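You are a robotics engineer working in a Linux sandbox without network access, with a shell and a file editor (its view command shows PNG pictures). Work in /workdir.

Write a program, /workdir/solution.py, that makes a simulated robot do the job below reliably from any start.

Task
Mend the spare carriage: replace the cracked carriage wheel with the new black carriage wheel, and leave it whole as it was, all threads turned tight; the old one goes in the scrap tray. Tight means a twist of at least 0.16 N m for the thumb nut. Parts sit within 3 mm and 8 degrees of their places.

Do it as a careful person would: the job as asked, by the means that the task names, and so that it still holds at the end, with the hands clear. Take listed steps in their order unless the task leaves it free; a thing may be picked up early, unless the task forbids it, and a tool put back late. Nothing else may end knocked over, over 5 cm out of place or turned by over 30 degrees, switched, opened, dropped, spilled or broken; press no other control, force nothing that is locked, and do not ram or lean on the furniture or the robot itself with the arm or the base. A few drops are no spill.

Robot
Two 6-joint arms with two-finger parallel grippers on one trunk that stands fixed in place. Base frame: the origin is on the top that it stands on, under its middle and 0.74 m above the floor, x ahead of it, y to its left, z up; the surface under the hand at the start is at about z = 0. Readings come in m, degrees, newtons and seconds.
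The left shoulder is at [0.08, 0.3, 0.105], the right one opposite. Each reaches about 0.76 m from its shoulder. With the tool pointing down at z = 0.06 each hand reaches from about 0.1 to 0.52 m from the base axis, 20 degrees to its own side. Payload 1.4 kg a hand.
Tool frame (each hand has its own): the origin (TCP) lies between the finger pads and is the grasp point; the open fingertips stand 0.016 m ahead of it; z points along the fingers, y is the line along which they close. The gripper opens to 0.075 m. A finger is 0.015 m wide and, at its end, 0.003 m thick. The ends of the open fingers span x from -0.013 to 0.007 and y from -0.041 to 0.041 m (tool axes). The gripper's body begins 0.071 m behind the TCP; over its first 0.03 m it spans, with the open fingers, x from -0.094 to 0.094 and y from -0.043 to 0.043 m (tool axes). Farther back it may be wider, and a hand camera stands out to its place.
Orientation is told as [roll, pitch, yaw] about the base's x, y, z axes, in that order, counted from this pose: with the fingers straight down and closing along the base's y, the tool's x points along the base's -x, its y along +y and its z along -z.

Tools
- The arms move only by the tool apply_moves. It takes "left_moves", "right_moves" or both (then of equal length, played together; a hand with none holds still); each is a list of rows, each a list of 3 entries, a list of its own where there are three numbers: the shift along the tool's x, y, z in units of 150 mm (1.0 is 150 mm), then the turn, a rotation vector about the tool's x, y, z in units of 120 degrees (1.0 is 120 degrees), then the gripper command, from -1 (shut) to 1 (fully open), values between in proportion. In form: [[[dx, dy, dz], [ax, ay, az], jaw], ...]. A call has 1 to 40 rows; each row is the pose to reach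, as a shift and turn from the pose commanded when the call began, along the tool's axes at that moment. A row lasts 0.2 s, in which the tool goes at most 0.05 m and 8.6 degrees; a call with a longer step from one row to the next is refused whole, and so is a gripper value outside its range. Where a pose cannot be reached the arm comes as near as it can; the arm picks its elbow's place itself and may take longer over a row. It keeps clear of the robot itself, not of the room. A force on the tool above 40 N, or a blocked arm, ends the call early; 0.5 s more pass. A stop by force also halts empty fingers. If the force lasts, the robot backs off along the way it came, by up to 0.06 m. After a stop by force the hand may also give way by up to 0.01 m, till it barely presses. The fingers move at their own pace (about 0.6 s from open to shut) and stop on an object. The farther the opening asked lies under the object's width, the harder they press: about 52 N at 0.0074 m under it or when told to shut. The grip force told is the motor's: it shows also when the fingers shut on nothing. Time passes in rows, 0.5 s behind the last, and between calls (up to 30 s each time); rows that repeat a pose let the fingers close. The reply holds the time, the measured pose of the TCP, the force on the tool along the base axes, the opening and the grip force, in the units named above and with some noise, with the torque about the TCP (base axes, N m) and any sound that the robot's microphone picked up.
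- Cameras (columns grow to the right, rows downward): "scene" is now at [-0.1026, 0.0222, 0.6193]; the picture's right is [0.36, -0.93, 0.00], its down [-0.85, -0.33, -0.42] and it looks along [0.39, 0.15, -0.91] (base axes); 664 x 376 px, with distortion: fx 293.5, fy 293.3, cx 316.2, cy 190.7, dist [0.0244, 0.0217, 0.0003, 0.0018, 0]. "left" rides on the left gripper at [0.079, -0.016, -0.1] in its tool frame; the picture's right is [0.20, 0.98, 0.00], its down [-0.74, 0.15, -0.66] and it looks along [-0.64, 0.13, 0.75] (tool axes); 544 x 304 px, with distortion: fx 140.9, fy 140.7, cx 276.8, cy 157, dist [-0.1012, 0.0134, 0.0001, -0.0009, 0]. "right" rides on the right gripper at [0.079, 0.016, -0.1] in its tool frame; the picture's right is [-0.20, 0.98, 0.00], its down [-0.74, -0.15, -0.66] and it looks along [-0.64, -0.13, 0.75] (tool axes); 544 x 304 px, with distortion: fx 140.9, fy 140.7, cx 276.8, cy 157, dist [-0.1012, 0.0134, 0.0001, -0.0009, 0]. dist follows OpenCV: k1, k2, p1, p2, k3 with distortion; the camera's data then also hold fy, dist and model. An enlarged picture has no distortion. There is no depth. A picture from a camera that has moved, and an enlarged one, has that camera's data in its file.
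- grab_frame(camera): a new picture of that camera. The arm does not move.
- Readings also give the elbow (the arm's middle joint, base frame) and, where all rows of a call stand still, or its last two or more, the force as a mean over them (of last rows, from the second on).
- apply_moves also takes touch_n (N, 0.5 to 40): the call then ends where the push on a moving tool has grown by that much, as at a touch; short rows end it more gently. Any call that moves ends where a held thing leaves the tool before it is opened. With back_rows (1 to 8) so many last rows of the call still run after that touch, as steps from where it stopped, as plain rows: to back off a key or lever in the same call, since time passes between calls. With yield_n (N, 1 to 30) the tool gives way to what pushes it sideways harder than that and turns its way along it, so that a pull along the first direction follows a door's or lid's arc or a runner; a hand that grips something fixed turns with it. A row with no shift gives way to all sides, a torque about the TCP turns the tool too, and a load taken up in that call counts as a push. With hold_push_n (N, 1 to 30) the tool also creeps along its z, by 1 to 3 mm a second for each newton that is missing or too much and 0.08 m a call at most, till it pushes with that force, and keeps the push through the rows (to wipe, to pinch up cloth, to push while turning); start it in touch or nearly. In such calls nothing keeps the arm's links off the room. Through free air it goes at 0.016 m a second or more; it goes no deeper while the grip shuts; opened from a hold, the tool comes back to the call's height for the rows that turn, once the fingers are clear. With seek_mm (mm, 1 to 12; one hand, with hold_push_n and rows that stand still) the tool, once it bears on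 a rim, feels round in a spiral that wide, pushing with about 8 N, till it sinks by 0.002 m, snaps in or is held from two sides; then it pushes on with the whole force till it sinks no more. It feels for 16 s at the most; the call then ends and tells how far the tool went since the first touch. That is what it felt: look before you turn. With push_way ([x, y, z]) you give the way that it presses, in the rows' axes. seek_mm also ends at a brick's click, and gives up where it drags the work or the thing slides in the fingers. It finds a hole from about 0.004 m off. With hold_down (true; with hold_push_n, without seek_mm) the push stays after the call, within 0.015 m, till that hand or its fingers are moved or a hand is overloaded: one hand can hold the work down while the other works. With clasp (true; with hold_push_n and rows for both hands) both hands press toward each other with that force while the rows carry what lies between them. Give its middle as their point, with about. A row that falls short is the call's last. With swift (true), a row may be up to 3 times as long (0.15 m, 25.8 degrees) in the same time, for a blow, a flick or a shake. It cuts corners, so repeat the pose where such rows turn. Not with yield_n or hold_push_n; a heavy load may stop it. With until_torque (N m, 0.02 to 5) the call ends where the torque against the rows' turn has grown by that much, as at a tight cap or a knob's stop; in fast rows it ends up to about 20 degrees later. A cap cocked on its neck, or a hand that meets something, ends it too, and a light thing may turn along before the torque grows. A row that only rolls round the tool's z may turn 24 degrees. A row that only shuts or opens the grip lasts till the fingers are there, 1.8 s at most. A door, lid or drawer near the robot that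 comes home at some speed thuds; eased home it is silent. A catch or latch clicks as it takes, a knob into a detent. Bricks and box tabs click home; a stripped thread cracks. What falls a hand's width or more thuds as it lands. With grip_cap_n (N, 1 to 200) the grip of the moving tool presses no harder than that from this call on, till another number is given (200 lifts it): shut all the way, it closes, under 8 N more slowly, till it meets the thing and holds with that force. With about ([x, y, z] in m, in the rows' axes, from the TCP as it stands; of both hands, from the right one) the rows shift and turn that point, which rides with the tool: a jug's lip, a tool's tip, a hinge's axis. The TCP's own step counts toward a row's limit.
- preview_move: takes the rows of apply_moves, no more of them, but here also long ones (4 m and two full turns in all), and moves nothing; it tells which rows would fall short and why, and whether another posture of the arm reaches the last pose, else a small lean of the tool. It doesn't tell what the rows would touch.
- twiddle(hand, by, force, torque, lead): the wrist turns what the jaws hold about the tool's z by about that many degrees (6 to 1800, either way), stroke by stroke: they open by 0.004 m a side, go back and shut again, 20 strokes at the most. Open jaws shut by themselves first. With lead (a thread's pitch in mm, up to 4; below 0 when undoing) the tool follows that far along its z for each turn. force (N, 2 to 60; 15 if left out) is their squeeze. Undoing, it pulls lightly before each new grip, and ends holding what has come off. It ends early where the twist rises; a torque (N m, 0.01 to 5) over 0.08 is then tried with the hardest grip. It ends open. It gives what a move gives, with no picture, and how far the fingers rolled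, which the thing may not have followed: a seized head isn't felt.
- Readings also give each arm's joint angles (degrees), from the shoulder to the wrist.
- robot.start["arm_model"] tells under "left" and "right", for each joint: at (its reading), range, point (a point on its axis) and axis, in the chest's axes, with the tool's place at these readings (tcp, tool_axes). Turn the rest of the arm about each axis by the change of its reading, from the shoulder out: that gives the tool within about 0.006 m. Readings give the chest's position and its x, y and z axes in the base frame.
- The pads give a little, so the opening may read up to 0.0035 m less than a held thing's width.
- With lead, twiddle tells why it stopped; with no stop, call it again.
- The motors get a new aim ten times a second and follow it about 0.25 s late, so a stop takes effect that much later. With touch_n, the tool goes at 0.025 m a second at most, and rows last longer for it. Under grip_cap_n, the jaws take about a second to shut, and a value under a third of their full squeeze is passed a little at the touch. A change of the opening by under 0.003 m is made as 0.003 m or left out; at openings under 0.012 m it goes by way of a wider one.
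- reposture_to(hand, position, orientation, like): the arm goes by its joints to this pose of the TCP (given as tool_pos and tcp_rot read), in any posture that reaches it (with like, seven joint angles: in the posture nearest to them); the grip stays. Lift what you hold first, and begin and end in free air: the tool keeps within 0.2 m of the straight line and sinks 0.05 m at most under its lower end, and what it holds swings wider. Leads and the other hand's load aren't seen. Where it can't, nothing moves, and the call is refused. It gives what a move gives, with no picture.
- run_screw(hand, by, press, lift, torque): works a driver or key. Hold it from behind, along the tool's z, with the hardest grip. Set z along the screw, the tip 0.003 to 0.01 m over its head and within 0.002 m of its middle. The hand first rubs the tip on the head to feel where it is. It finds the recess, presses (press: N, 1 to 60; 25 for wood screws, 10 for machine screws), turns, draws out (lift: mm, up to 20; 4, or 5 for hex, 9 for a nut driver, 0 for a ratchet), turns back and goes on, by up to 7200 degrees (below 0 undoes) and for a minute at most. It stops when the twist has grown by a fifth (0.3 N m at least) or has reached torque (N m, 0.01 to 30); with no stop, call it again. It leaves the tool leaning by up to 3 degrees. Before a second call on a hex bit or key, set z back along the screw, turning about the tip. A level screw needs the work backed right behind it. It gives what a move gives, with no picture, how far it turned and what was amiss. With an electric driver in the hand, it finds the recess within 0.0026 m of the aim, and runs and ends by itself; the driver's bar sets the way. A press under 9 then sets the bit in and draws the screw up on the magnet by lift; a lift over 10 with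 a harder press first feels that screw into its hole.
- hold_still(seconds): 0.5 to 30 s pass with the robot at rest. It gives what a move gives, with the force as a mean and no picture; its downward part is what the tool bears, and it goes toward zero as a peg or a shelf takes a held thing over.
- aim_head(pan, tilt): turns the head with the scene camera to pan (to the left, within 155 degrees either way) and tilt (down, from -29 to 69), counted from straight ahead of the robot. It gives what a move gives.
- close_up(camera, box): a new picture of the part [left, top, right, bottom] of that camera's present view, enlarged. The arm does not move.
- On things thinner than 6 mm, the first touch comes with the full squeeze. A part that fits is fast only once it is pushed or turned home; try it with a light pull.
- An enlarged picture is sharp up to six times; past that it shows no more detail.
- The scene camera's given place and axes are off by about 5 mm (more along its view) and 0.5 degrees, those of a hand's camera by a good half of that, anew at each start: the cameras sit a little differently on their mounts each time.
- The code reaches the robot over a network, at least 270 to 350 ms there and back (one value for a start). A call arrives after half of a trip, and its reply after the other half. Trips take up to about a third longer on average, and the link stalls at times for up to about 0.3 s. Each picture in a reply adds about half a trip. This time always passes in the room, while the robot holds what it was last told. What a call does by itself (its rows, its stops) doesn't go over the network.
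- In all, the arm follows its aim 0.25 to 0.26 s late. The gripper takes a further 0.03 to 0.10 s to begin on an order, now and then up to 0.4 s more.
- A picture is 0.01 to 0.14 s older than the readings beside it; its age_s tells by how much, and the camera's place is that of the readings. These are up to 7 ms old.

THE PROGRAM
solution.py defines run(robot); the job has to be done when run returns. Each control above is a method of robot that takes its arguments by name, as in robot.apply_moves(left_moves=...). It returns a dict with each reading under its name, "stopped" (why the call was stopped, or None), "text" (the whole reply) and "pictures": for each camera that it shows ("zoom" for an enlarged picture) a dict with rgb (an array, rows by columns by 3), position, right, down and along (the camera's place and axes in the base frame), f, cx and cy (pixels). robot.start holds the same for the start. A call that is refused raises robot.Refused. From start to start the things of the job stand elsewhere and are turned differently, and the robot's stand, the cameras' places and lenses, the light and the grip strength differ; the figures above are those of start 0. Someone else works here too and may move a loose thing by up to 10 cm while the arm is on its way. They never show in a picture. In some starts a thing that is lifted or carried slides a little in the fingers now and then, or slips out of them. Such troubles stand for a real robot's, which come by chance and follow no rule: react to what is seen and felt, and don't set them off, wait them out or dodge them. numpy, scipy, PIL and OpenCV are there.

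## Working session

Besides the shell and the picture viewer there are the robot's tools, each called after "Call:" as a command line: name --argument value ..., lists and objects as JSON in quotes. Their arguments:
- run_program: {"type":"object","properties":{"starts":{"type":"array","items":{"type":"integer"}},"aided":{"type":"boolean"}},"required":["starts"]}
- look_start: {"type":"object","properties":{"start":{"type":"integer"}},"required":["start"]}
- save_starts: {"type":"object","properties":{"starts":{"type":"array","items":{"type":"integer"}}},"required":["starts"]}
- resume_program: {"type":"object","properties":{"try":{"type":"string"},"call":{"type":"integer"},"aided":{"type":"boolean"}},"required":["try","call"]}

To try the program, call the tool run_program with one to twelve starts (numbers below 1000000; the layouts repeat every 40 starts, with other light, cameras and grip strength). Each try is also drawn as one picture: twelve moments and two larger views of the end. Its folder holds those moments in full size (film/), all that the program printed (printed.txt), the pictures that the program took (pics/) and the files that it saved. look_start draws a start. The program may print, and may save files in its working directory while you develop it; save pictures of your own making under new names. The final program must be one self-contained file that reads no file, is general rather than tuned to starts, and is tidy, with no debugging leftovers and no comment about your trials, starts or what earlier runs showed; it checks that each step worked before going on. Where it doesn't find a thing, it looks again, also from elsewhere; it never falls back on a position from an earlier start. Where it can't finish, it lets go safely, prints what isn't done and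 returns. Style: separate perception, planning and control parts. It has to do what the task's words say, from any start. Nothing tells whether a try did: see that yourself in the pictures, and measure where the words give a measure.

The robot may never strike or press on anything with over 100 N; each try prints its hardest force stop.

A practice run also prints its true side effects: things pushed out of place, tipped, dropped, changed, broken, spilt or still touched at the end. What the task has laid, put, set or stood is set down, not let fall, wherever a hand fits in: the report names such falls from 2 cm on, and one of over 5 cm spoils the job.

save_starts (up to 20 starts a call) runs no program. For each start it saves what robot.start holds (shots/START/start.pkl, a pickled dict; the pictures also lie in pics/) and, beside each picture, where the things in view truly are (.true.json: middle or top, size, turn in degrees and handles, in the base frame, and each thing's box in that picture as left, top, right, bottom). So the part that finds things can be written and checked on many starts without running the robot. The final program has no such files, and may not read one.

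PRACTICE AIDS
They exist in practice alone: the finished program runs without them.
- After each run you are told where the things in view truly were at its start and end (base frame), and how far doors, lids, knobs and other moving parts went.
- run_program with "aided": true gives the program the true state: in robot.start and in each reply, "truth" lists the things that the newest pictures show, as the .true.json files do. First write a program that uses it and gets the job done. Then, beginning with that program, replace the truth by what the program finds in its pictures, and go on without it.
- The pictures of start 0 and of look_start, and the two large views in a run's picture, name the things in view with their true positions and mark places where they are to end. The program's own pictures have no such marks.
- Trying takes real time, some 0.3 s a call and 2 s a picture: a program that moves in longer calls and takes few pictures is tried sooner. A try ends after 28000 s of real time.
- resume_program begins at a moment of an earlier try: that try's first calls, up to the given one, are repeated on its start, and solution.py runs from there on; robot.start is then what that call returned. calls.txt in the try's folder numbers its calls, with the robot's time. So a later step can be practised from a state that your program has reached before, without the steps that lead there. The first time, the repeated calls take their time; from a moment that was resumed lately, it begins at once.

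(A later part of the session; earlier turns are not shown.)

Call:
run_program --starts '[41,82,63,64,67,59,71,53]'

```text
start 41: the program ran to its end; ended at 1327 s after 621 calls; force stops 0; side effects: none; picture: runs/018_start41/film.png
truly, at the start (base frame, m): black carriage wheel middle [0.351, -0.29, 0.006], turned 120.0 degrees; black carriage wheel middle [0.346, -0.068, 0.026], turned -90.0 degrees; black carriage wheel middle [0.346, -0.172, 0.026], turned -90.0 degrees; top plate middle [0.308, -0.12, 0.058], turned -90.0 degrees; thumb nut middle [0.27, -0.12, 0.06], turned -90.0 degrees; thumb nut middle [0.346, -0.068, 0.06], turned -90.0 degrees; thumb nut middle [0.346, -0.172, 0.06], turned -90.0 degrees; cracked carriage wheel middle [0.27, -0.12, 0.026], turned -90.0 degrees; scrap tray top [0.355, 0.201, 0.004], turned -104.0 degrees; scrap tray middle [0.355, 0.201, 0.015], turned -104.0 degrees; carriage plate middle [0.31, -0.12, 0.032], turned -90.0 degrees; work gloves middle [0.604, 0.378, 0.013], turned -80.0 degrees; leaflet middle [0.567, -0.039, 0.133], turned -96.0 degrees; duct tape middle [0.62, -0.64, 0.024], turned -70.0 degrees
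truly, at the end (base frame, m): wheel spacer middle [0.27, -0.12, 0.014], turned -89.0 degrees; wheel spacer middle [0.27, -0.12, 0.038], turned -81.0 degrees; black carriage wheel middle [0.27, -0.12, 0.026], turned 84.0 degrees; black carriage wheel middle [0.346, -0.069, 0.026], turned -90.0 degrees; wheel spacer middle [0.345, -0.173, 0.038], turned -91.0 degrees; black carriage wheel middle [0.345, -0.173, 0.026], turned -91.0 degrees; top plate middle [0.309, -0.121, 0.058], turned -91.0 degrees; thumb nut middle [0.27, -0.119, 0.06], turned -56.0 degrees; thumb nut middle [0.347, -0.068, 0.06], turned 34.0 degrees; thumb nut middle [0.345, -0.172, 0.06], turned 1.0 degrees; cracked carriage wheel middle [0.352, 0.186, 0.01], turned -71.0 degrees; scrap tray top [0.355, 0.201, 0.004], turned -104.0 degrees; carriage plate middle [0.31, -0.12, 0.032], turned -91.0 degrees; scrap tray middle [0.355, 0.201, 0.015], turned -104.0 degrees; leaflet middle [0.567, -0.039, 0.133], turned -96.0 degrees
Trouble: stopped in row 9 (right hand): the held thing left the tool; the commanded pose is now the measured one
Trouble: the spacer is not where it was
The carriage is mended.

start 82: the program ran to its end; ended at 1406 s after 626 calls; force stops 0; side effects: none; picture: runs/018_start82/film.png
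truly, at the start (base frame, m): wheel spacer middle [0.346, -0.106, 0.014], turned -45.0 degrees; wheel spacer middle [0.346, -0.106, 0.038], turned -45.0 degrees; black carriage wheel middle [0.281, -0.272, 0.006], turned -120.0 degrees; wheel spacer middle [0.363, -0.016, 0.014], turned -45.0 degrees; wheel spacer middle [0.363, -0.016, 0.038], turned -45.0 degrees; black carriage wheel middle [0.363, -0.016, 0.026], turned -45.0 degrees; wheel spacer middle [0.437, -0.089, 0.014], turned -45.0 degrees; wheel spacer middle [0.437, -0.089, 0.038], turned -45.0 degrees; black carriage wheel middle [0.437, -0.089, 0.026], turned -45.0 degrees; top plate middle [0.373, -0.079, 0.058], turned -45.0 degrees; thumb nut middle [0.346, -0.106, 0.06], turned -45.0 degrees; thumb nut middle [0.363, -0.016, 0.06], turned -45.0 degrees; thumb nut middle [0.437, -0.089, 0.06], turned -45.0 degrees; cracked carriage wheel middle [0.346, -0.106, 0.026], turned -45.0 degrees; scrap tray top [0.214, 0.078, 0.004], turned -58.0 degrees; work gloves middle [0.231, 0.482, 0.013], turned -35.0 degrees
truly, at the end (base frame, m): wheel spacer middle [0.346, -0.106, 0.014], turned -43.0 degrees; wheel spacer middle [0.346, -0.106, 0.038], turned -20.0 degrees; black carriage wheel middle [0.346, -0.106, 0.026], turned -95.0 degrees; wheel spacer middle [0.364, -0.016, 0.014], turned -46.0 degrees; wheel spacer middle [0.364, -0.016, 0.038], turned -46.0 degrees; black carriage wheel middle [0.364, -0.016, 0.026], turned -46.0 degrees; wheel spacer middle [0.436, -0.09, 0.014], turned -45.0 degrees; black carriage wheel middle [0.436, -0.09, 0.026], turned -45.0 degrees; top plate middle [0.374, -0.08, 0.058], turned -46.0 degrees; thumb nut middle [0.346, -0.106, 0.06], turned -56.0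 degrees; thumb nut middle [0.364, -0.015, 0.06], turned -66.0 degrees; thumb nut middle [0.437, -0.09, 0.06], turned 172.0 degrees; cracked carriage wheel middle [0.214, 0.079, 0.01], turned -39.0 degrees; scrap tray top [0.214, 0.078, 0.004], turned -58.0 degrees; work gloves middle [0.231, 0.482, 0.013], turned -35.0 degrees; carriage plate middle [0.375, -0.078, 0.032], turned -46.0 degrees
Trouble: stopped in row 5 (right hand): the held thing left the tool; the commanded pose is now the measured one
The carriage is mended.

start 63: the program ran to its end; ended at 1579 s after 718 calls; force stops 0; side effects: none; picture: runs/018_start63/film.png
truly, at the start (base frame, m): black carriage wheel middle [0.069, 0.093, 0.006], turned -178.0 degrees; wheel spacer middle [0.373, 0.167, 0.014], turned -135.0 degrees; wheel spacer middle [0.373, 0.167, 0.038], turned -135.0 degrees; black carriage wheel middle [0.373, 0.167, 0.026], turned -135.0 degrees; black carriage wheel middle [0.3, 0.093, 0.026], turned -135.0 degrees; top plate middle [0.31, 0.157, 0.058], turned -135.0 degrees; thumb nut middle [0.283, 0.184, 0.06], turned -135.0 degrees; thumb nut middle [0.373, 0.167, 0.06], turned -135.0 degrees; thumb nut middle [0.3, 0.093, 0.06], turned -135.0 degrees; cracked carriage wheel middle [0.283, 0.184, 0.026], turned -135.0 degrees; scrap tray top [0.441, 0.354, 0.004], turned -144.0 degrees; scrap tray middle [0.441, 0.354, 0.015], turned -144.0 degrees; carriage plate middle [0.311, 0.156, 0.032], turned -135.0 degrees; leaflet middle [0.512, 0.028, 0.133], turned -132.0 degrees; duct tape middle [0.163, -0.431, 0.024], turned -115.0 degrees
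truly, at the end (base frame, m): wheel spacer middle [0.283, 0.184, 0.014], turned -134.0 degrees; black carriage wheel middle [0.283, 0.184, 0.026], turned -133.0 degrees; black carriage wheel middle [0.373, 0.166, 0.026], turned -136.0 degrees; wheel spacer middle [0.298, 0.094, 0.038], turned -136.0 degrees; black carriage wheel middle [0.298, 0.094, 0.026], turned -136.0 degrees; top plate middle [0.309, 0.158, 0.058], turned -136.0 degrees; thumb nut middle [0.283, 0.184, 0.06], turned -125.0 degrees; thumb nut middle [0.373, 0.166, 0.06], turned 44.0 degrees; thumb nut middle [0.299, 0.093, 0.06], turned -47.0 degrees; cracked carriage wheel middle [0.442, 0.351, 0.01], turned -68.0 degrees; scrap tray top [0.443, 0.35, 0.004], turned -144.0 degrees; scrap tray middle [0.443, 0.35, 0.015], turned -144.0 degrees; carriage plate middle [0.311, 0.155, 0.032], turned -136.0 degrees; duct tape middle [0.163, -0.431, 0.024], turned -115.0 degrees; leaflet middle [0.512, 0.028, 0.133], turned -132.0 degrees
Trouble: stopped in row 8 (left hand): the held thing left the tool; the commanded pose is now the measured one
Trouble: something is in the way of the thumb nut
Trouble: something is in the way of the thumb nut
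Trouble: a pose is out of reach
Trouble: stopped in row 8 (left hand): the held thing left the tool; the commanded pose is now the measured one
The carriage is mended.

start 64: the program ran to its end; ended at 1537 s after 688 calls; force stops 0; side effects: none; picture: runs/018_start64/film.png
truly, at the start (base frame, m): black carriage wheel middle [0.166, 0.212, 0.006], turned 161.0 degrees; wheel spacer middle [0.444, 0.238, 0.014], turned -135.0 degrees; wheel spacer middle [0.444, 0.238, 0.038], turned -135.0 degrees; black carriage wheel middle [0.444, 0.238, 0.026], turned -135.0 degrees; wheel spacer middle [0.371, 0.164, 0.014], turned -135.0 degrees; wheel spacer middle [0.371, 0.164, 0.038], turned -135.0 degrees; black carriage wheel middle [0.371, 0.164, 0.026], turned -135.0 degrees; top plate middle [0.38, 0.228, 0.058], turned -135.0 degrees; thumb nut middle [0.354, 0.255, 0.06], turned -135.0 degrees; thumb nut middle [0.444, 0.238, 0.06], turned -135.0 degrees; thumb nut middle [0.371, 0.164, 0.06], turned -135.0 degrees; cracked carriage wheel middle [0.354, 0.255, 0.026], turned -135.0 degrees; carriage plate middle [0.382, 0.226, 0.032], turned -135.0 degrees; scrap tray middle [0.549, 0.431, 0.015], turned -122.0 degrees; duct tape middle [0.233, -0.361, 0.024], turned -115.0 degrees; leaflet middle [0.611, 0.082, 0.133], turned -131.0 degrees
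truly, at the end (base frame, m): wheel spacer middle [0.354, 0.255, 0.014], turned -130.0 degrees; black carriage wheel middle [0.354, 0.255, 0.026], turned 132.0 degrees; black carriage wheel middle [0.444, 0.237, 0.026], turned -136.0 degrees; black carriage wheel middle [0.369, 0.164, 0.026], turned -136.0 degrees; top plate middle [0.379, 0.228, 0.058], turned -136.0 degrees; thumb nut middle [0.354, 0.255, 0.06], turned -107.0 degrees; thumb nut middle [0.444, 0.237, 0.06], turned -35.0 degrees; thumb nut middle [0.37, 0.164, 0.06], turned -137.0 degrees; cracked carriage wheel middle [0.55, 0.431, 0.01], turned -98.0 degrees; scrap tray top [0.549, 0.431, 0.004], turned -122.0 degrees; duct tape middle [0.233, -0.361, 0.024], turned -115.0 degrees; carriage plate middle [0.382, 0.226, 0.032], turned -136.0 degrees; scrap tray middle [0.549, 0.431, 0.015], turned -122.0 degrees; leaflet middle [0.611, 0.082, 0.133], turned -131.0 degrees
Trouble: stopped in row 5 (left hand): the held thing left the tool; the commanded pose is now the measured one
The carriage is mended.

start 67: the program ran to its end; ended at 1654 s after 762 calls; force stops 0; side effects: none; picture: runs/018_start67/film.png
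truly, at the start (base frame, m): black carriage wheel middle [0.528, 0.271, 0.006], turned 125.0 degrees; wheel spacer middle [0.444, 0.238, 0.014], turned -135.0 degrees; wheel spacer middle [0.444, 0.238, 0.038], turned -135.0 degrees; black carriage wheel middle [0.444, 0.238, 0.026], turned -135.0 degrees; wheel spacer middle [0.371, 0.164, 0.014], turned -135.0 degrees; wheel spacer middle [0.371, 0.164, 0.038], turned -135.0 degrees; black carriage wheel middle [0.371, 0.164, 0.026], turned -135.0 degrees; top plate middle [0.38, 0.228, 0.058], turned -135.0 degrees; thumb nut middle [0.354, 0.255, 0.06], turned -135.0 degrees; thumb nut middle [0.444, 0.238, 0.06], turned -135.0 degrees; thumb nut middle [0.371, 0.164, 0.06], turned -135.0 degrees; cracked carriage wheel middle [0.354, 0.255, 0.026], turned -135.0 degrees; carriage plate middle [0.382, 0.226, 0.032], turned -135.0 degrees; duct tape middle [0.233, -0.361, 0.024], turned -115.0 degrees; scrap tray middle [0.554, 0.438, 0.015], turned -114.0 degrees; leaflet middle [0.588, 0.048, 0.133], turned -138.0 degrees
truly, at the end (base frame, m): wheel spacer middle [0.354, 0.255, 0.014], turned -137.0 degrees; black carriage wheel middle [0.354, 0.255, 0.026], turned 73.0 degrees; black carriage wheel middle [0.444, 0.236, 0.026], turned -135.0 degrees; black carriage wheel middle [0.37, 0.164, 0.026], turned -136.0 degrees; top plate middle [0.381, 0.228, 0.058], turned -136.0 degrees; thumb nut middle [0.354, 0.255, 0.06], turned -170.0 degrees; thumb nut middle [0.444, 0.237, 0.06], turned -168.0 degrees; thumb nut middle [0.37, 0.164, 0.06], turned -31.0 degrees; cracked carriage wheel middle [0.557, 0.449, 0.01], turned -140.0 degrees; scrap tray top [0.554, 0.438, 0.004], turned -114.0 degrees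; duct tape middle [0.233, -0.361, 0.024], turned -115.0 degrees; carriage plate middle [0.382, 0.226, 0.032], turned -136.0 degrees; scrap tray middle [0.554, 0.438, 0.015], turned -114.0 degrees; leaflet middle [0.588, 0.048, 0.133], turned -138.0 degrees
Trouble: the thumb nut is not gripped
Trouble: stopped in row 14 (left hand): the held thing left the tool; the commanded pose is now the measured one
Trouble: the thumb nut is not where it was
The carriage is mended.

start 59: the program ran to its end; ended at 1393 s after 612 calls; force stops 0; side effects: none; picture: runs/018_start59/film.png
truly, at the start (base frame, m): wheel spacer middle [0.46, 0.219, 0.014], turned -135.0 degrees; black carriage wheel middle [0.295, 0.155, 0.006], turned 172.0 degrees; wheel spacer middle [0.55, 0.202, 0.014], turned -135.0 degrees; black carriage wheel middle [0.55, 0.202, 0.026], turned -135.0 degrees; wheel spacer middle [0.477, 0.129, 0.014], turned -135.0 degrees; wheel spacer middle [0.477, 0.129, 0.038], turned -135.0 degrees; black carriage wheel middle [0.477, 0.129, 0.026], turned -135.0 degrees; top plate middle [0.486, 0.192, 0.058], turned -135.0 degrees; thumb nut middle [0.46, 0.219, 0.06], turned -135.0 degrees; thumb nut middle [0.55, 0.202, 0.06], turned -135.0 degrees; thumb nut middle [0.477, 0.129, 0.06], turned -135.0 degrees; cracked carriage wheel middle [0.46, 0.219, 0.026], turned -135.0 degrees; duct tape middle [0.339, -0.396, 0.024], turned -115.0 degrees; carriage plate middle [0.488, 0.191, 0.032], turned -135.0 degrees; scrap tray middle [0.656, 0.459, 0.015], turned -111.0 degrees; leaflet middle [0.652, -0.015, 0.133], turned -130.0 degrees
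truly, at the end (base frame, m): wheel spacer middle [0.46, 0.219, 0.014], turned -136.0 degrees; black carriage wheel middle [0.46, 0.219, 0.026], turned -168.0 degrees; black carriage wheel middle [0.55, 0.201, 0.026], turned -136.0 degrees; black carriage wheel middle [0.476, 0.129, 0.026], turned -136.0 degrees; top plate middle [0.487, 0.192, 0.058], turned -136.0 degrees; thumb nut middle [0.46, 0.22, 0.06], turned -110.0 degrees; thumb nut middle [0.55, 0.201, 0.06], turned -172.0 degrees; thumb nut middle [0.476, 0.129, 0.06], turned 178.0 degrees; cracked carriage wheel middle [0.668, 0.463, 0.01], turned -108.0 degrees; scrap tray top [0.656, 0.459, 0.004], turned -111.0 degrees; duct tape middle [0.339, -0.396, 0.024], turned -115.0 degrees; carriage plate middle [0.488, 0.191, 0.032], turned -136.0 degrees
The carriage is mended.

start 71: the program ran to its end; ended at 647 s after 321 calls; force stops 20, the hardest at 40 N; side effects: cart worn is still touched; picture: runs/018_start71/film.png
truly, at the start (base frame, m): wheel spacer middle [0.389, 0.219, 0.014], turned -135.0 degrees; black carriage wheel middle [0.576, 0.24, 0.006], turned -52.0 degrees; wheel spacer middle [0.479, 0.202, 0.014], turned -135.0 degrees; black carriage wheel middle [0.479, 0.202, 0.026], turned -135.0 degrees; wheel spacer middle [0.406, 0.129, 0.014], turned -135.0 degrees; wheel spacer middle [0.406, 0.129, 0.038], turned -135.0 degrees; black carriage wheel middle [0.406, 0.129, 0.026], turned -135.0 degrees; top plate middle [0.416, 0.192, 0.058], turned -135.0 degrees; thumb nut middle [0.389, 0.219, 0.06], turned -135.0 degrees; thumb nut middle [0.479, 0.202, 0.06], turned -135.0 degrees; thumb nut middle [0.406, 0.129, 0.06], turned -135.0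 degrees; cracked carriage wheel middle [0.389, 0.219, 0.026], turned -135.0 degrees; scrap tray top [0.69, 0.339, 0.004], turned -143.0 degrees; carriage plate middle [0.417, 0.191, 0.032], turned -135.0 degrees; duct tape middle [0.269, -0.396, 0.024], turned -115.0 degrees; scrap tray middle [0.69, 0.339, 0.015], turned -143.0 degrees
truly, at the end (base frame, m): wheel spacer middle [0.387, 0.219, 0.014], turned -134.0 degrees; wheel spacer middle [0.36, 0.472, 0.006], turned -87.0 degrees; black carriage wheel middle [0.576, 0.24, 0.006], turned -52.0 degrees; wheel spacer middle [0.478, 0.202, 0.014], turned -135.0 degrees; wheel spacer middle [0.478, 0.202, 0.038], turned -135.0 degrees; black carriage wheel middle [0.478, 0.202, 0.026], turned -135.0 degrees; wheel spacer middle [0.404, 0.129, 0.038], turned -135.0 degrees; black carriage wheel middle [0.404, 0.129, 0.026], turned -135.0 degrees; top plate middle [0.254, 0.056, 0.014], turned -143.0 degrees; thumb nut middle [0.318, 0.308, 0.007], turned -155.0 degrees; thumb nut middle [0.4, 0.386, 0.007], turned -96.0 degrees; thumb nut middle [0.3, 0.411, 0.007], turned -103.0 degrees; cracked carriage wheel middle [0.638, 0.331, 0.016], turned -79.0 degrees; scrap tray top [0.68, 0.335, 0.004], turned -145.0 degrees; scrap tray middle [0.68, 0.335, 0.015], turned -145.0 degrees; carriage plate middle [0.416, 0.191, 0.032], turned -135.0 degrees
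ool passed its limit at 40 N (the readings are from after the stop); the commanded pose is now the measured one
Trouble: stopped in row 5 (left hand): the force on the tool passed its limit at 40 N (the readings are from after the stop); the commanded pose is now the measured one
Trouble: stopped in row 4 (left hand): the force on the tool passed its limit at 40 N (the readings are from after the stop); the commanded pose is now the measured one
Trouble: stopped in row 7 (left hand): the force on the tool passed its limit at 40 N (the readings are from after the stop); the commanded pose is now the measured one
Trouble: stopped in row 4 (left hand): the force on the tool passed its limit at 40 N (the readings are from after the stop); the commanded pose is now the measured one
Trouble: stopped in row 4 (left hand): the force on the tool passed its limit at 40 N (the readings are from after the stop); the commanded pose is now the measured one
Trouble: stopped in row 7 (left hand): the force on the tool passed its limit at 40 N (the readings are from after the stop); the commanded pose is now the measured one
Trouble: stopped in row 5 (left hand): the force on the tool passed its limit at 40 N (the readings are from after the stop); the commanded pose is now the measured one
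Trouble: stopped in row 7 (left hand): the force on the tool passed its limit at 40 N (the readings are from after the stop); the commanded pose is now the measured one
Trouble: stopped in row 4 (left hand): the force on the tool passed its limit at 40 N (the readings are from after the stop); the commanded pose is now the measured one
Trouble: stopped in row 6 (left hand): the force on the tool passed its limit at 40 N (the readings are from after the stop); the commanded pose is now the measured one
Trouble: stopped in row 9 (left hand): the force on the tool passed its limit at 40 N (the readings are from after the stop); the commanded pose is now the measured one
Trouble: stopped in row 5 (left hand): the force on the tool passed its limit at 40 N (the readings are from after the stop); the commanded pose is now the measured one
Trouble: stopped in row 6 (left hand): the force on the tool passed its limit at 40 N (the readings are from after the stop); the commanded pose is now the measured one
Not done: scrap the cracked wheel; install the new wheel; install the spacer; install the top plate; install the thumb nut; install the thumb nut; install the thumb nut; take the hands clear

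start 53: the program ran to its end; ended at 1334 s after 603 calls; force stops 0; side effects: none; picture: runs/018_start53/film.png
truly, at the start (base frame, m): black carriage wheel middle [0.106, 0.079, 0.006], turned -65.0 degrees; wheel spacer middle [0.444, 0.238, 0.014], turned -135.0 degrees; wheel spacer middle [0.444, 0.238, 0.038], turned -135.0 degrees; black carriage wheel middle [0.444, 0.238, 0.026], turned -135.0 degrees; wheel spacer middle [0.371, 0.164, 0.014], turned -135.0 degrees; wheel spacer middle [0.371, 0.164, 0.038], turned -135.0 degrees; black carriage wheel middle [0.371, 0.164, 0.026], turned -135.0 degrees; top plate middle [0.38, 0.228, 0.058], turned -135.0 degrees; thumb nut middle [0.354, 0.255, 0.06], turned -135.0 degrees; thumb nut middle [0.444, 0.238, 0.06], turned -135.0 degrees; thumb nut middle [0.371, 0.164, 0.06], turned -135.0 degrees; cracked carriage wheel middle [0.354, 0.255, 0.026], turned -135.0 degrees; scrap tray top [0.58, 0.455, 0.004], turned -141.0 degrees; carriage plate middle [0.382, 0.226, 0.032], turned -135.0 degrees; duct tape middle [0.233, -0.361, 0.024], turned -115.0 degrees; scrap tray middle [0.58, 0.455, 0.015], turned -141.0 degrees
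truly, at the end (base frame, m): wheel spacer middle [0.354, 0.255, 0.014], turned -123.0 degrees; black carriage wheel middle [0.354, 0.255, 0.026], turned 2.0 degrees; black carriage wheel middle [0.444, 0.237, 0.026], turned -136.0 degrees; black carriage wheel middle [0.369, 0.164, 0.026], turned -136.0 degrees; top plate middle [0.38, 0.228, 0.058], turned -136.0 degrees; thumb nut middle [0.354, 0.255, 0.06], turned -141.0 degrees; thumb nut middle [0.444, 0.237, 0.06], turned -67.0 degrees; thumb nut middle [0.369, 0.164, 0.06], turned -61.0 degrees; cracked carriage wheel middle [0.579, 0.456, 0.01], turned -97.0 degrees; scrap tray top [0.58, 0.455, 0.004], turned -141.0 degrees; duct tape middle [0.233, -0.361, 0.024], turned -115.0 degrees; carriage plate middle [0.382, 0.226, 0.032], turned -136.0 degrees
The carriage is mended.
```

```bash
cd /workdir; ls runs | tail -20; wc -l src/*.py solution.py; tail -80 runs/018_start71/log.txt
```

```text
015_start62
015_start70
015_start84
015_start87
016_start102
016_start110
016_start124
016_start43
017_start1
017_start11
017_start12
017_start14
018_start41
018_start53
018_start59
018_start63
018_start64
018_start67
018_start71
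018_start82
   129 src/a_geometry.py
   286 src/b_models.py
   212 src/c_fit.py
   219 src/d_scene.py
   148 src/dd_eye.py
    88 src/e_kin.py
   239 src/f_plan.py
   244 src/g_arm.py
   333 src/h_worker.py
   248 src/i_job.py
  2248 solution.py
  4394 total
 266  569.7      !! STOP apply_moves stopped in row 8 (left hand): the force on the tool passed its limit at 40 N (the readings are from after the stop); the commanded pose is now the measured one
 266  569.7  !! TROUBLE stopped in row 8 (left hand): the force on the tool passed its limit at 40 N (the readings are from after the stop); the commanded pose is now the measured one
 266  569.7  > recover left
 267  570.7    > rise left 0.03272 0.003
 269  573.3      !! STOP apply_moves stopped in row 4 (left hand): the force on the tool passed its limit at 40 N (the readings are from after the stop); the commanded pose is now the measured one
 269  573.3  !! TROUBLE stopped in row 4 (left hand): the force on the tool passed its limit at 40 N (the readings are from after the stop); the commanded pose is now the measured one
 269  573.3  > recover left
 270  574.3    > rise left 0.03791 0.003
 272  577.4      !! STOP apply_moves stopped in row 6 (left hand): the force on the tool passed its limit at 40 N (the readings are from after the stop); the commanded pose is now the measured one
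 272  577.4  !! TROUBLE stopped in row 6 (left hand): the force on the tool passed its limit at 40 N (the readings are from after the stop); the commanded pose is now the measured one
 272  577.4  > recover left
 273  578.4    > rise left 0.03312 0.003
 275  583.1  > recover right
 275  583.1  > scrap  cracked wheel(hand 0.0)
 275  583.1    > set_down left [130.0 30.0 0.0 h-75 t0.0] table
 275  583.1      > travel left [127.5 38.9 60.4 h104 t35.3]
 275  583.1        > rise left 0.04651 0.003
 276  586.0          !! STOP apply_moves stopped in row 7 (left hand): the force on the tool passed its limit at 40 N (the readings are from after the stop); the commanded pose is now the measured one
 276  586.0  !! TROUBLE stopped in row 7 (left hand): the force on the tool passed its limit at 40 N (the readings are from after the stop); the commanded pose is now the measured one
 276  586.0  > recover left
 277  587.0    > rise left 0.03293 0.003
 279  590.1      !! STOP apply_moves stopped in row 4 (left hand): the force on the tool passed its limit at 40 N (the readings are from after the stop); the commanded pose is now the measured one
 279  590.1  !! TROUBLE stopped in row 4 (left hand): the force on the tool passed its limit at 40 N (the readings are from after the stop); the commanded pose is now the measured one
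 279  590.1  > recover left
 280  591.1    > rise left 0.03281 0.003
 282  594.6      !! STOP apply_moves stopped in row 8 (left hand): the force on the tool passed its limit at 40 N (the readings are from after the stop); the commanded pose is now the measured one
 282  594.6  !! TROUBLE stopped in row 8 (left hand): the force on the tool passed its limit at 40 N (the readings are from after the stop); the commanded pose is now the measured one
 282  594.6  > recover left
 283  595.7    > rise left 0.03279 0.003
 285  598.5      !! STOP apply_moves stopped in row 5 (left hand): the force on the tool passed its limit at 40 N (the readings are from after the stop); the commanded pose is now the measured one
 285  598.5  !! TROUBLE stopped in row 5 (left hand): the force on the tool passed its limit at 40 N (the readings are from after the stop); the commanded pose is now the measured one
 285  598.5  > recover left
 286  599.6    > rise left 0.0329 0.003
 288  602.4      !! STOP apply_moves stopped in row 4 (left hand): the force on the tool passed its limit at 40 N (the readings are from after the stop); the commanded pose is now the measured one
 288  602.4  !! TROUBLE stopped in row 4 (left hand): the force on the tool passed its limit at 40 N (the readings are from after the stop); the commanded pose is now the measured one
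 288  602.4  > recover left
 289  603.4    > rise left 0.03093 0.003
 291  606.7      !! STOP apply_moves stopped in row 7 (left hand): the force on the tool passed its limit at 40 N (the readings are from after the stop); the commanded pose is now the measured one
 291  606.7  !! TROUBLE stopped in row 7 (left hand): the force on the tool passed its limit at 40 N (the readings are from after the stop); the commanded pose is now the measured one
 291  606.7  > recover left
 292  607.8    > rise left 0.0307 0.003
 294  610.5      !! STOP apply_moves stopped in row 4 (left hand): the force on the tool passed its limit at 40 N (the readings are from after the stop); the commanded pose is now the measured one
 294  610.5  !! TROUBLE stopped in row 4 (left hand): the force on the tool passed its limit at 40 N (the readings are from after the stop); the commanded pose is now the measured one
 294  610.5  > recover left
 295  611.5    > rise left 0.03264 0.003
 297  614.2      !! STOP apply_moves stopped in row 4 (left hand): the force on the tool passed its limit at 40 N (the readings are from after the stop); the commanded pose is now the measured one
 297  614.2  !! TROUBLE stopped in row 4 (left hand): the force on the tool passed its limit at 40 N (the readings are from after the stop); the commanded pose is now the measured one
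 297  614.2  > recover left
 298  615.2    > rise left 0.03351 0.003
 300  618.4      !! STOP apply_moves stopped in row 7 (left hand): the force on the tool passed its limit at 40 N (the readings are from after the stop); the commanded pose is now the measured one
 300  618.4  !! TROUBLE stopped in row 7 (left hand): the force on the tool passed its limit at 40 N (the readings are from after the stop); the commanded pose is now the measured one
 300  618.4  > recover left
 301  619.4    > rise left 0.02747 0.003
 303  622.2      !! STOP apply_moves stopped in row 5 (left hand): the force on the tool passed its limit at 40 N (the readings are from after the stop); the commanded pose is now the measured one
 303  622.2  !! TROUBLE stopped in row 5 (left hand): the force on the tool passed its limit at 40 N (the readings are from after the stop); the commanded pose is now the measured one
 303  622.2  > recover left
 304  623.2    > rise left 0.03326 0.003
 306  626.5      !! STOP apply_moves stopped in row 7 (left hand): the force on the tool passed its limit at 40 N (the readings are from after the stop); the commanded pose is now the measured one
 306  626.5  !! TROUBLE stopped in row 7 (left hand): the force on the tool passed its limit at 40 N (the readings are from after the stop); the commanded pose is now the measured one
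 306  626.5  > recover left
 307  627.5    > rise left 0.03298 0.003
 309  630.2      !! STOP apply_moves stopped in row 4 (left hand): the force on the tool passed its limit at 40 N (the readings are from after the stop); the commanded pose is now the measured one
 309  630.2  !! TROUBLE stopped in row 4 (left hand): the force on the tool passed its limit at 40 N (the readings are from after the stop); the commanded pose is now the measured one
 309  630.2  > recover left
 310  631.2    > rise left 0.03316 0.003
 312  634.6      !! STOP apply_moves stopped in row 6 (left hand): the force on the tool passed its limit at 40 N (the readings are from after the stop); the commanded pose is now the measured one
 312  634.6  !! TROUBLE stopped in row 6 (left hand): the force on the tool passed its limit at 40 N (the readings are from after the stop); the commanded pose is now the measured one
 312  634.6  > recover left
 313  635.6    > rise left 0.03041 0.003
 315  639.4      !! STOP apply_moves stopped in row 9 (left hand): the force on the tool passed its limit at 40 N (the readings are from after the stop); the commanded pose is now the measured one
 315  639.4  !! TROUBLE stopped in row 9 (left hand): the force on the tool passed its limit at 40 N (the readings are from after the stop); the commanded pose is now the measured one
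 315  639.4  > recover left
 316  640.4    > rise left 0.03146 0.003
 318  643.2      !! STOP apply_moves stopped in row 5 (left hand): the force on the tool passed its limit at 40 N (the readings are from after the stop); the commanded pose is now the measured one
 318  643.2  !! TROUBLE stopped in row 5 (left hand): the force on the tool passed its limit at 40 N (the readings are from after the stop); the commanded pose is now the measured one
 318  643.2  > recover left
 319  644.2    > rise left 0.03298 0.003
 321  647.2      !! STOP apply_moves stopped in row 6 (left hand): the force on the tool passed its limit at 40 N (the readings are from after the stop); the commanded pose is now the measured one
 321  647.2  !! TROUBLE stopped in row 6 (left hand): the force on the tool passed its limit at 40 N (the readings are from after the stop); the commanded pose is now the measured one
 321  647.2  END cpu 23.201
```

```bash
cd /workdir; cat src/h_worker.py
```

```text
# ======================================================================
# Control: handling the parts
# ======================================================================

class Worker:
    """What one arm can do at the bench. 'part' is what it holds, 'hold' that part's pose in the tool's frame."""

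    SNUG_TWIST, TIGHT_TWIST = 0.2, 0.33
    CAREFUL, BRISK = 7.5, 16.0
    NUDGES = [(0.0, 0.0)] * 5 + [(radius * np.cos(angle), radius * np.sin(angle)) for radius in (1.2 * MM, 2.4 * MM)
                                 for angle in np.radians([0, 180, 60, 240, 120, 300])]

    def __init__(self, bench, arm, other):
        self.bench, self.arm, self.other, self.eye = bench, arm, other, Eye(bench, arm)
        self.part, self.hold = None, None

    def planner(self, part=None):
        return Planner(self.bench, self.arm, self.other, part)

    @property
    def load(self):
        return placed(self.part.kind.model, self.arm.tool @ self.hold) if self.part else []

    # ---- moving about

    def rise(self, height, pace=5 * MM):
        self.arm.glide(raised(self.arm.tool, height), pace)

    def get_clear(self):
        """Go straight up until the fingers and what they hold are free of the posts and the table."""
        tool = self.arm.tool
        points = moved(tool, finger_points(self.arm.opening)[:6])
        if self.part is not None:
            points = np.vstack([points, moved(tool @ self.hold, self.part.kind.hull)])
        missing = (OVER_POSTS if self.bench.over_nest(points) else TRAY_RIM + 10 * MM) - points[:, 2].min()
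        if missing > 8 * MM:
            self.rise(missing, 5 * MM if self.part is None else 3 * MM)

    def travel(self, tool, opening=None):
        arm = self.arm
        self.get_clear()
        load = moved(self.hold, self.part.kind.hull[::3]) if self.part else ()
        postures = self.planner(self.part).route(tool, arm.opening if opening is None else opening, load)
        arm.move(arm.lead(postures), opening)

    def rest(self):
        if np.abs(self.arm.joints - self.arm.rest).max() > 5.0:
            self.travel(self.arm.tool_at(self.arm.rest), None if self.part else Arm.FULL_OPENING)

    def recover(self):
        """Note if the held part is gone, open an empty hand, and get clear."""
        arm, part = self.arm, self.part
        if part is not None:
            arm.send([], Arm.SHUT)
            if self.has_lost(part):
                self.part, part.place, part.pose = None, "lost", arm.tool @ self.hold
        if self.part is None and arm.jaw == -1.0:
            arm.move([], max(arm.opening + 0.015, 0.04))
        self.get_clear()

    # ---- looking

    def missing(self, part, what):
        """Note a part as lost; gives the trouble to raise."""
        part.pose, part.place = self.bench.pose_of(part), "lost"
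        return Trouble(f"the {part.kind.name} {what}")

    def look_at(self, part, near):
        """Measure where a part stands relative to the hand."""
        if part.place == "carriage":
            self.eye.carriage(unsure=part if part.kind is NUT_KIND else None)
        elif not (self.eye.follow(part) if part.place == "astray" else self.eye.locate(part, self.load, near)):
            raise self.missing(part, "is not where it was")

    def lift_of(self, part):
        lift = self.eye.lift_of(part)
        if lift is None:
            raise self.missing(part, "is not seen on its post")
        return lift

    def look_for(self, part, spot, reach, vantage):
        """Look for a lost part on its post and round a spot."""
        self.travel(vantage, Arm.FULL_OPENING)
        if not (self.bench.over_nest([spot], 0.02) and self.eye.sees_on_post(part)):
            pose = self.eye.seek(part.kind, spot, reach)
            if pose is not None:
                self.bench.note_found(part, pose)

    # ---- taking and putting

    def close_in(self, part, grip, like):
        """Bring the open fingers round a part; a round one is thought of as turned like a pose."""
        def goal(height=0.0):
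            return raised(self.bench.pose_of(part, like) @ grip, height)

        arm, on_post = self.arm, part.place == "carriage"
        height = rise_for(self.bench.pose_of(part), on_post)
        if on_post and not self.eye.knows_carriage:
            self.travel(goal(height + 0.03), part.kind.opening)
            self.look_at(part, False)
        self.travel(goal(height), part.kind.opening)
        self.look_at(part, False)
        arm.glide(goal(0.6 * height))
        for _ in range(5):
            self.look_at(part, True)
            arm.settle(goal())
            if gap(arm.tool, goal())[0] < 2 * MM:
                return
        if gap(arm.tool, goal())[0] > 4 * MM:
            self.bench.balked.append(goal())
            raise self.missing(part, "does not come between the fingers")

    def has_lost(self, part):
        """Whether the shut fingers are too near each other to hold a part; they may have shut on a post."""
        return self.arm.opening < part.kind.width - 5 * MM

    def grips(self, kind):
        return -4.5 * MM < self.arm.opening - kind.width < 2 * MM

    def check_hold(self):
        """Measure how the part lies in the fingers."""
        if self.has_lost(self.part):
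            raise Trouble(f"the {self.part.kind.name} has left the fingers")
        self.hold = self.eye.hold_on(self.part.kind, self.hold)

    def pull_free(self, part):
        """Pull lightly on a gripped part on its post; False if the carriage comes along with it."""
        arm = self.arm
        start, read, level = arm.tool, arm.read[2, 3], self.eye.height_over_carriage(part)
        for height in np.arange(5.0, 18.0, 3.0) * MM:
            arm.glide(raised(start, height), 1.5 * MM)
            risen = arm.read[2, 3] - read
            if risen > 2.5 * MM:
                if self.eye.height_over_carriage(part) - level > max(1.8 * MM, 0.5 * risen):
                    return True
                if risen > 3.5 * MM:
                    break
        arm.glide(raised(start, -2 * MM), 1.5 * MM)
        return False

    def lift_off(self, part, like):
        """Lift a gripped part clear; False if it is still fast on its post."""
        arm, on_post, pose = self.arm, part.place == "carriage", self.bench.pose_of(part, like)
        hold = self.eye.hold_on(part.kind, inverse(arm.tool) @ pose)
        if on_post and not self.pull_free(part):
            return False
        self.part, self.hold, part.place = part, hold, "hand"
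        arm.glide(raised(pose, rise_for(pose, on_post)) @ inverse(hold), 3 * MM if on_post else 5 * MM)
        return True

    def take(self, part, transfer):
        """Grip a part and lift it clear."""
        self.close_in(part, transfer.grip, transfer.start)
        self.arm.move([], Arm.SHUT)
        if not self.grips(part.kind):
            raise self.missing(part, "is not gripped")
        if not self.lift_off(part, transfer.start):
            raise Trouble(f"the {part.kind.name} does not come off its post")

    def release(self, place):
        """Ease the press and open the fingers."""
        part, arm = self.part, self.arm
        arm.glide(arm.tool)
        pose = arm.tool @ self.hold
        arm.move([], part.kind.opening)
        self.part, part.place = None, place
        return pose

    def set_down(self, end, place):
        """Stand the held part on the table or in the tray; one that is left tipped has to be looked for."""
        part, arm, tray = self.part, self.arm, self.bench.tray
        self.travel(raised(end, 0.045) @ inverse(self.hold))
        self.check_hold()
        if place == "tray":
            within = inverse(tray.pose) @ end
            self.look_at(tray, False)
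            end = tray.pose @ within
        aim = end @ inverse(self.hold)
        arm.glide(raised(aim, 0.03))
        arm.settle(raised(aim, 10 * MM), 8)
        for depth in np.array([3.0, 7.0, 12.0]) * MM:
            before = arm.tool[2, 3]
            arm.glide(raised(aim, -depth), 2 * MM)
            above = arm.tool[2, 3] - aim[2, 3]
            if above < 1.5 * MM or (above < 8 * MM and before - arm.tool[2, 3] < 1.5 * MM):
                break
        if above > 8 * MM:
            self.bench.shunned += placed(part.kind.model, end)
            raise Trouble(f"something is in the way of the {part.kind.name}")
        pose = self.release(place)
        middle = moved(pose, part.kind.height / 2 * UP)
        part.pose = upright((*middle[:2], TRAY_FLOOR if place == "tray" else 0.0), heading(pose))
        self.rise(0.02)
        if tilt(end) > 20.0 or not (self.eye.locate(part, near=True) or place == "tray"):
            part.place = "lost"

    def fit_on(self, end):
        """Thread the held part onto its post and slide it down; a nut stops where the thread begins."""
        part, arm = self.part, self.arm
        end, bias = inverse(self.bench.carriage) @ end, np.zeros(3)
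        floor = POST_SHOULDER if part.kind is NUT_KIND else end[2, 3]

        def aim(z, nudge=(0.0, 0.0)):
            pose = upright((*(end[:2, 3] + bias[:2] + nudge), z), heading(end) + bias[2])
            return self.bench.carriage @ pose @ inverse(self.hold)

        def measure():
            self.eye.carriage(self.load)
            self.check_hold()
            return inverse(self.bench.carriage) @ arm.tool @ self.hold

        self.travel(aim(OVER_POSTS + (0.0 if self.eye.knows_carriage else 0.03)))
        measure()
        arm.settle(aim(POST_TOP + 6 * MM))
        level = measure()[2, 3]
        for nudge in self.NUDGES:
            arm.press(aim(min(level, POST_TOP) - 8 * MM, nudge), aim(min(level, POST_TOP) + 3 * MM, nudge))
            pose = measure()
            level = pose[2, 3]
            if floor + 2 * MM < level < POST_SHOULDER - 2.5 * MM:
                arm.glide(aim(floor + 2 * MM), 2.5 * MM)
                arm.press(aim(floor - 4 * MM), aim(floor + 2 * MM), 10)
                pose = measure()
                level = pose[2, 3]
            miss = np.r_[end[:2, 3] + nudge - pose[:2, 3], 0.0 if part.kind.round else wrapped(heading(end) - heading(pose))]
            if level < floor + 2 * MM and np.linalg.norm(end[:2, 3] - pose[:2, 3]) < 3 * MM:
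                break
            bias += 0.4 * miss
        else:
            raise Trouble(f"the {part.kind.name} does not go onto its post")
        self.release("carriage")
        part.lift = floor - end[2, 3]
        self.rise(rise_for(self.bench.pose_of(part), True))
        if abs(self.lift_of(part) - part.lift) > 3 * MM:
            raise self.missing(part, "is not down in its place")

    # ---- turning the thumb nuts

    def arc(self, nut, strokes, start, end, pace, climb=0.0, press=0.0):
        """Commands that take the hand round a nut from one heading to another, up by 'climb' and bearing down by 'press'."""
        shares = np.linspace(0.0, 1.0, int(abs(end - start) / 5.0) + 2)[1:]
        foot = self.bench.pose_of(nut)[:3, 3] - press * UP
        tools = [upright(foot + share * climb * UP, start + share * (end - start)) @ strokes.grip for share in shares]
        return self.arm.lead(self.arm.paced(self.arm.postures_for(tools), pace))

    def turn(self, nut, strokes, start, end, pace, **options):
        """Grip the nut and turn it, following its thread. False if the twist ended that early."""
        arm = self.arm
        climb = np.clip(nut.lift + PITCH * (end - start) / 360.0, 0.0, NUT_TRAVEL) - nut.lift
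        press = (4 * MM if end < start else 1.5 * MM) * (nut.lift > NUT_TRAVEL - 1.2 * PITCH)
        commands = self.arc(nut, strokes, start, end, pace, climb, press)
        whole = arm.send(commands, Arm.SHUT, swift=pace > Arm.ROW_TURN, **options)
        if not self.grips(NUT_KIND):
            raise self.missing(nut, "is not gripped")
        if not (whole or options):
            raise Trouble(arm.stopped or "a pose is out of reach")
        nut.lift += climb if whole else 0.0
        return whole

    def swing_back(self, nut, strokes, end):
        """Open the fingers and take them round the nut to a heading."""
        arm = self.arm
        start = strokes.middle + wrapped(heading(arm.tool @ inverse(strokes.grip)) - strokes.middle)
        commands = self.arc(nut, strokes, start, end, 1.2 * self.BRISK)
        arm.move(commands + commands[-1:], NUT_KIND.opening, swift=True)
        goal = upright(self.bench.pose_of(nut)[:3, 3], end) @ strokes.grip
        if np.linalg.norm((arm.tool - goal)[:3, 3] * (1, 1, 1.3)) > 5 * MM:
            arm.settle(goal, 8)

    def review(self, nut, bias):
        """Set the count of a nut's turns right by how high the nut is seen; 'bias' is that measure's error."""
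        seen = self.lift_of(nut) - bias
        trust = 0.5 if abs(seen - nut.lift) < PITCH else 1.0
        nut.lift = float(np.clip(nut.lift + trust * (seen - nut.lift), 0.0, NUT_TRAVEL))

    def unscrew(self, nut, strokes):
        """Turn a nut off its thread and lift it away; the fingers never let go of it once it may be loose."""
        self.close_in(nut, strokes.grip, spin("z", strokes.low))
        span, bias = strokes.high - strokes.low, self.lift_of(nut) if nut.tight else 0.5 * MM
        for count in range(1, int(14 * 360 / span)):
            to_go = 360 * (NUT_TRAVEL - nut.lift) / PITCH
            last = to_go < 0.6 * span
            if last:
                self.turn(nut, strokes, strokes.low, strokes.high, self.CAREFUL, until_torque=self.SNUG_TWIST)
                if self.lift_off(nut, self.arm.tool @ inverse(strokes.grip)):
                    return
            else:
                end = strokes.low + min(span, to_go - 0.45 * span)
                self.turn(nut, strokes, strokes.low, end, self.CAREFUL if nut.tight else self.BRISK)
            nut.tight = False
            self.swing_back(nut, strokes, strokes.low)
            if count % 4 == 0 or last or span < to_go < 2 * span:
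                self.review(nut, bias)
        raise Trouble("the thumb nut does not come loose")

    def tighten(self, nut, strokes, friction):
        """Turn on in small steps until the twist, less the joints' own friction, is ample."""
        arm, yaw = self.arm, strokes.high
        arm.move([], Arm.SHUT)
        while yaw > strokes.low + 4.0 and self.grips(NUT_KIND):
            step = 4.0 if yaw == strokes.high or arm.twist - friction < 0.5 * self.TIGHT_TWIST else 2.0
            commands = self.arc(nut, strokes, yaw, yaw - step, 2.0)
            arm.move(commands + commands[-1:] * 2)
            yaw -= step
            if arm.twist - friction >= self.TIGHT_TWIST:
                return self.grips(NUT_KIND)
        return False

    def screw_down(self, nut, strokes):
        """Turn a nut down its thread and tight; one that binds high up is backed off first."""
        self.close_in(nut, strokes.grip, spin("z", strokes.high))
        span, frictions, binds = strokes.high - strokes.low, [], 0
        for count in range(1, int(16 * 360 / span)):
            brisk = count > 1 and not binds and nut.lift > 2 * PITCH
            free = self.turn(nut, strokes, strokes.high, strokes.low, self.BRISK if brisk else self.CAREFUL,
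                             until_torque=self.SNUG_TWIST)
            frictions, binds = frictions + [self.arm.twist] * free, 0 if free else binds + 1
            if binds > 2 and nut.lift > 2 * PITCH:
                self.swing_back(nut, strokes, strokes.low)
                self.turn(nut, strokes, strokes.low, strokes.high, self.CAREFUL)
            self.swing_back(nut, strokes, strokes.high)
            if count % 3 == 0 or binds:
                self.review(nut, 0.4 * MM)
            if binds and nut.lift <= 2 * PITCH:
                nut.tight = self.tighten(nut, strokes, max(np.median(frictions or [0.1]), 0.0))
                if nut.tight:
                    self.arm.move([], NUT_KIND.opening)
                    nut.lift, self.arm.in_step = 0.0, False
                    return
                self.swing_back(nut, strokes, strokes.high)
        raise Trouble("the thumb nut does not get tight")
```

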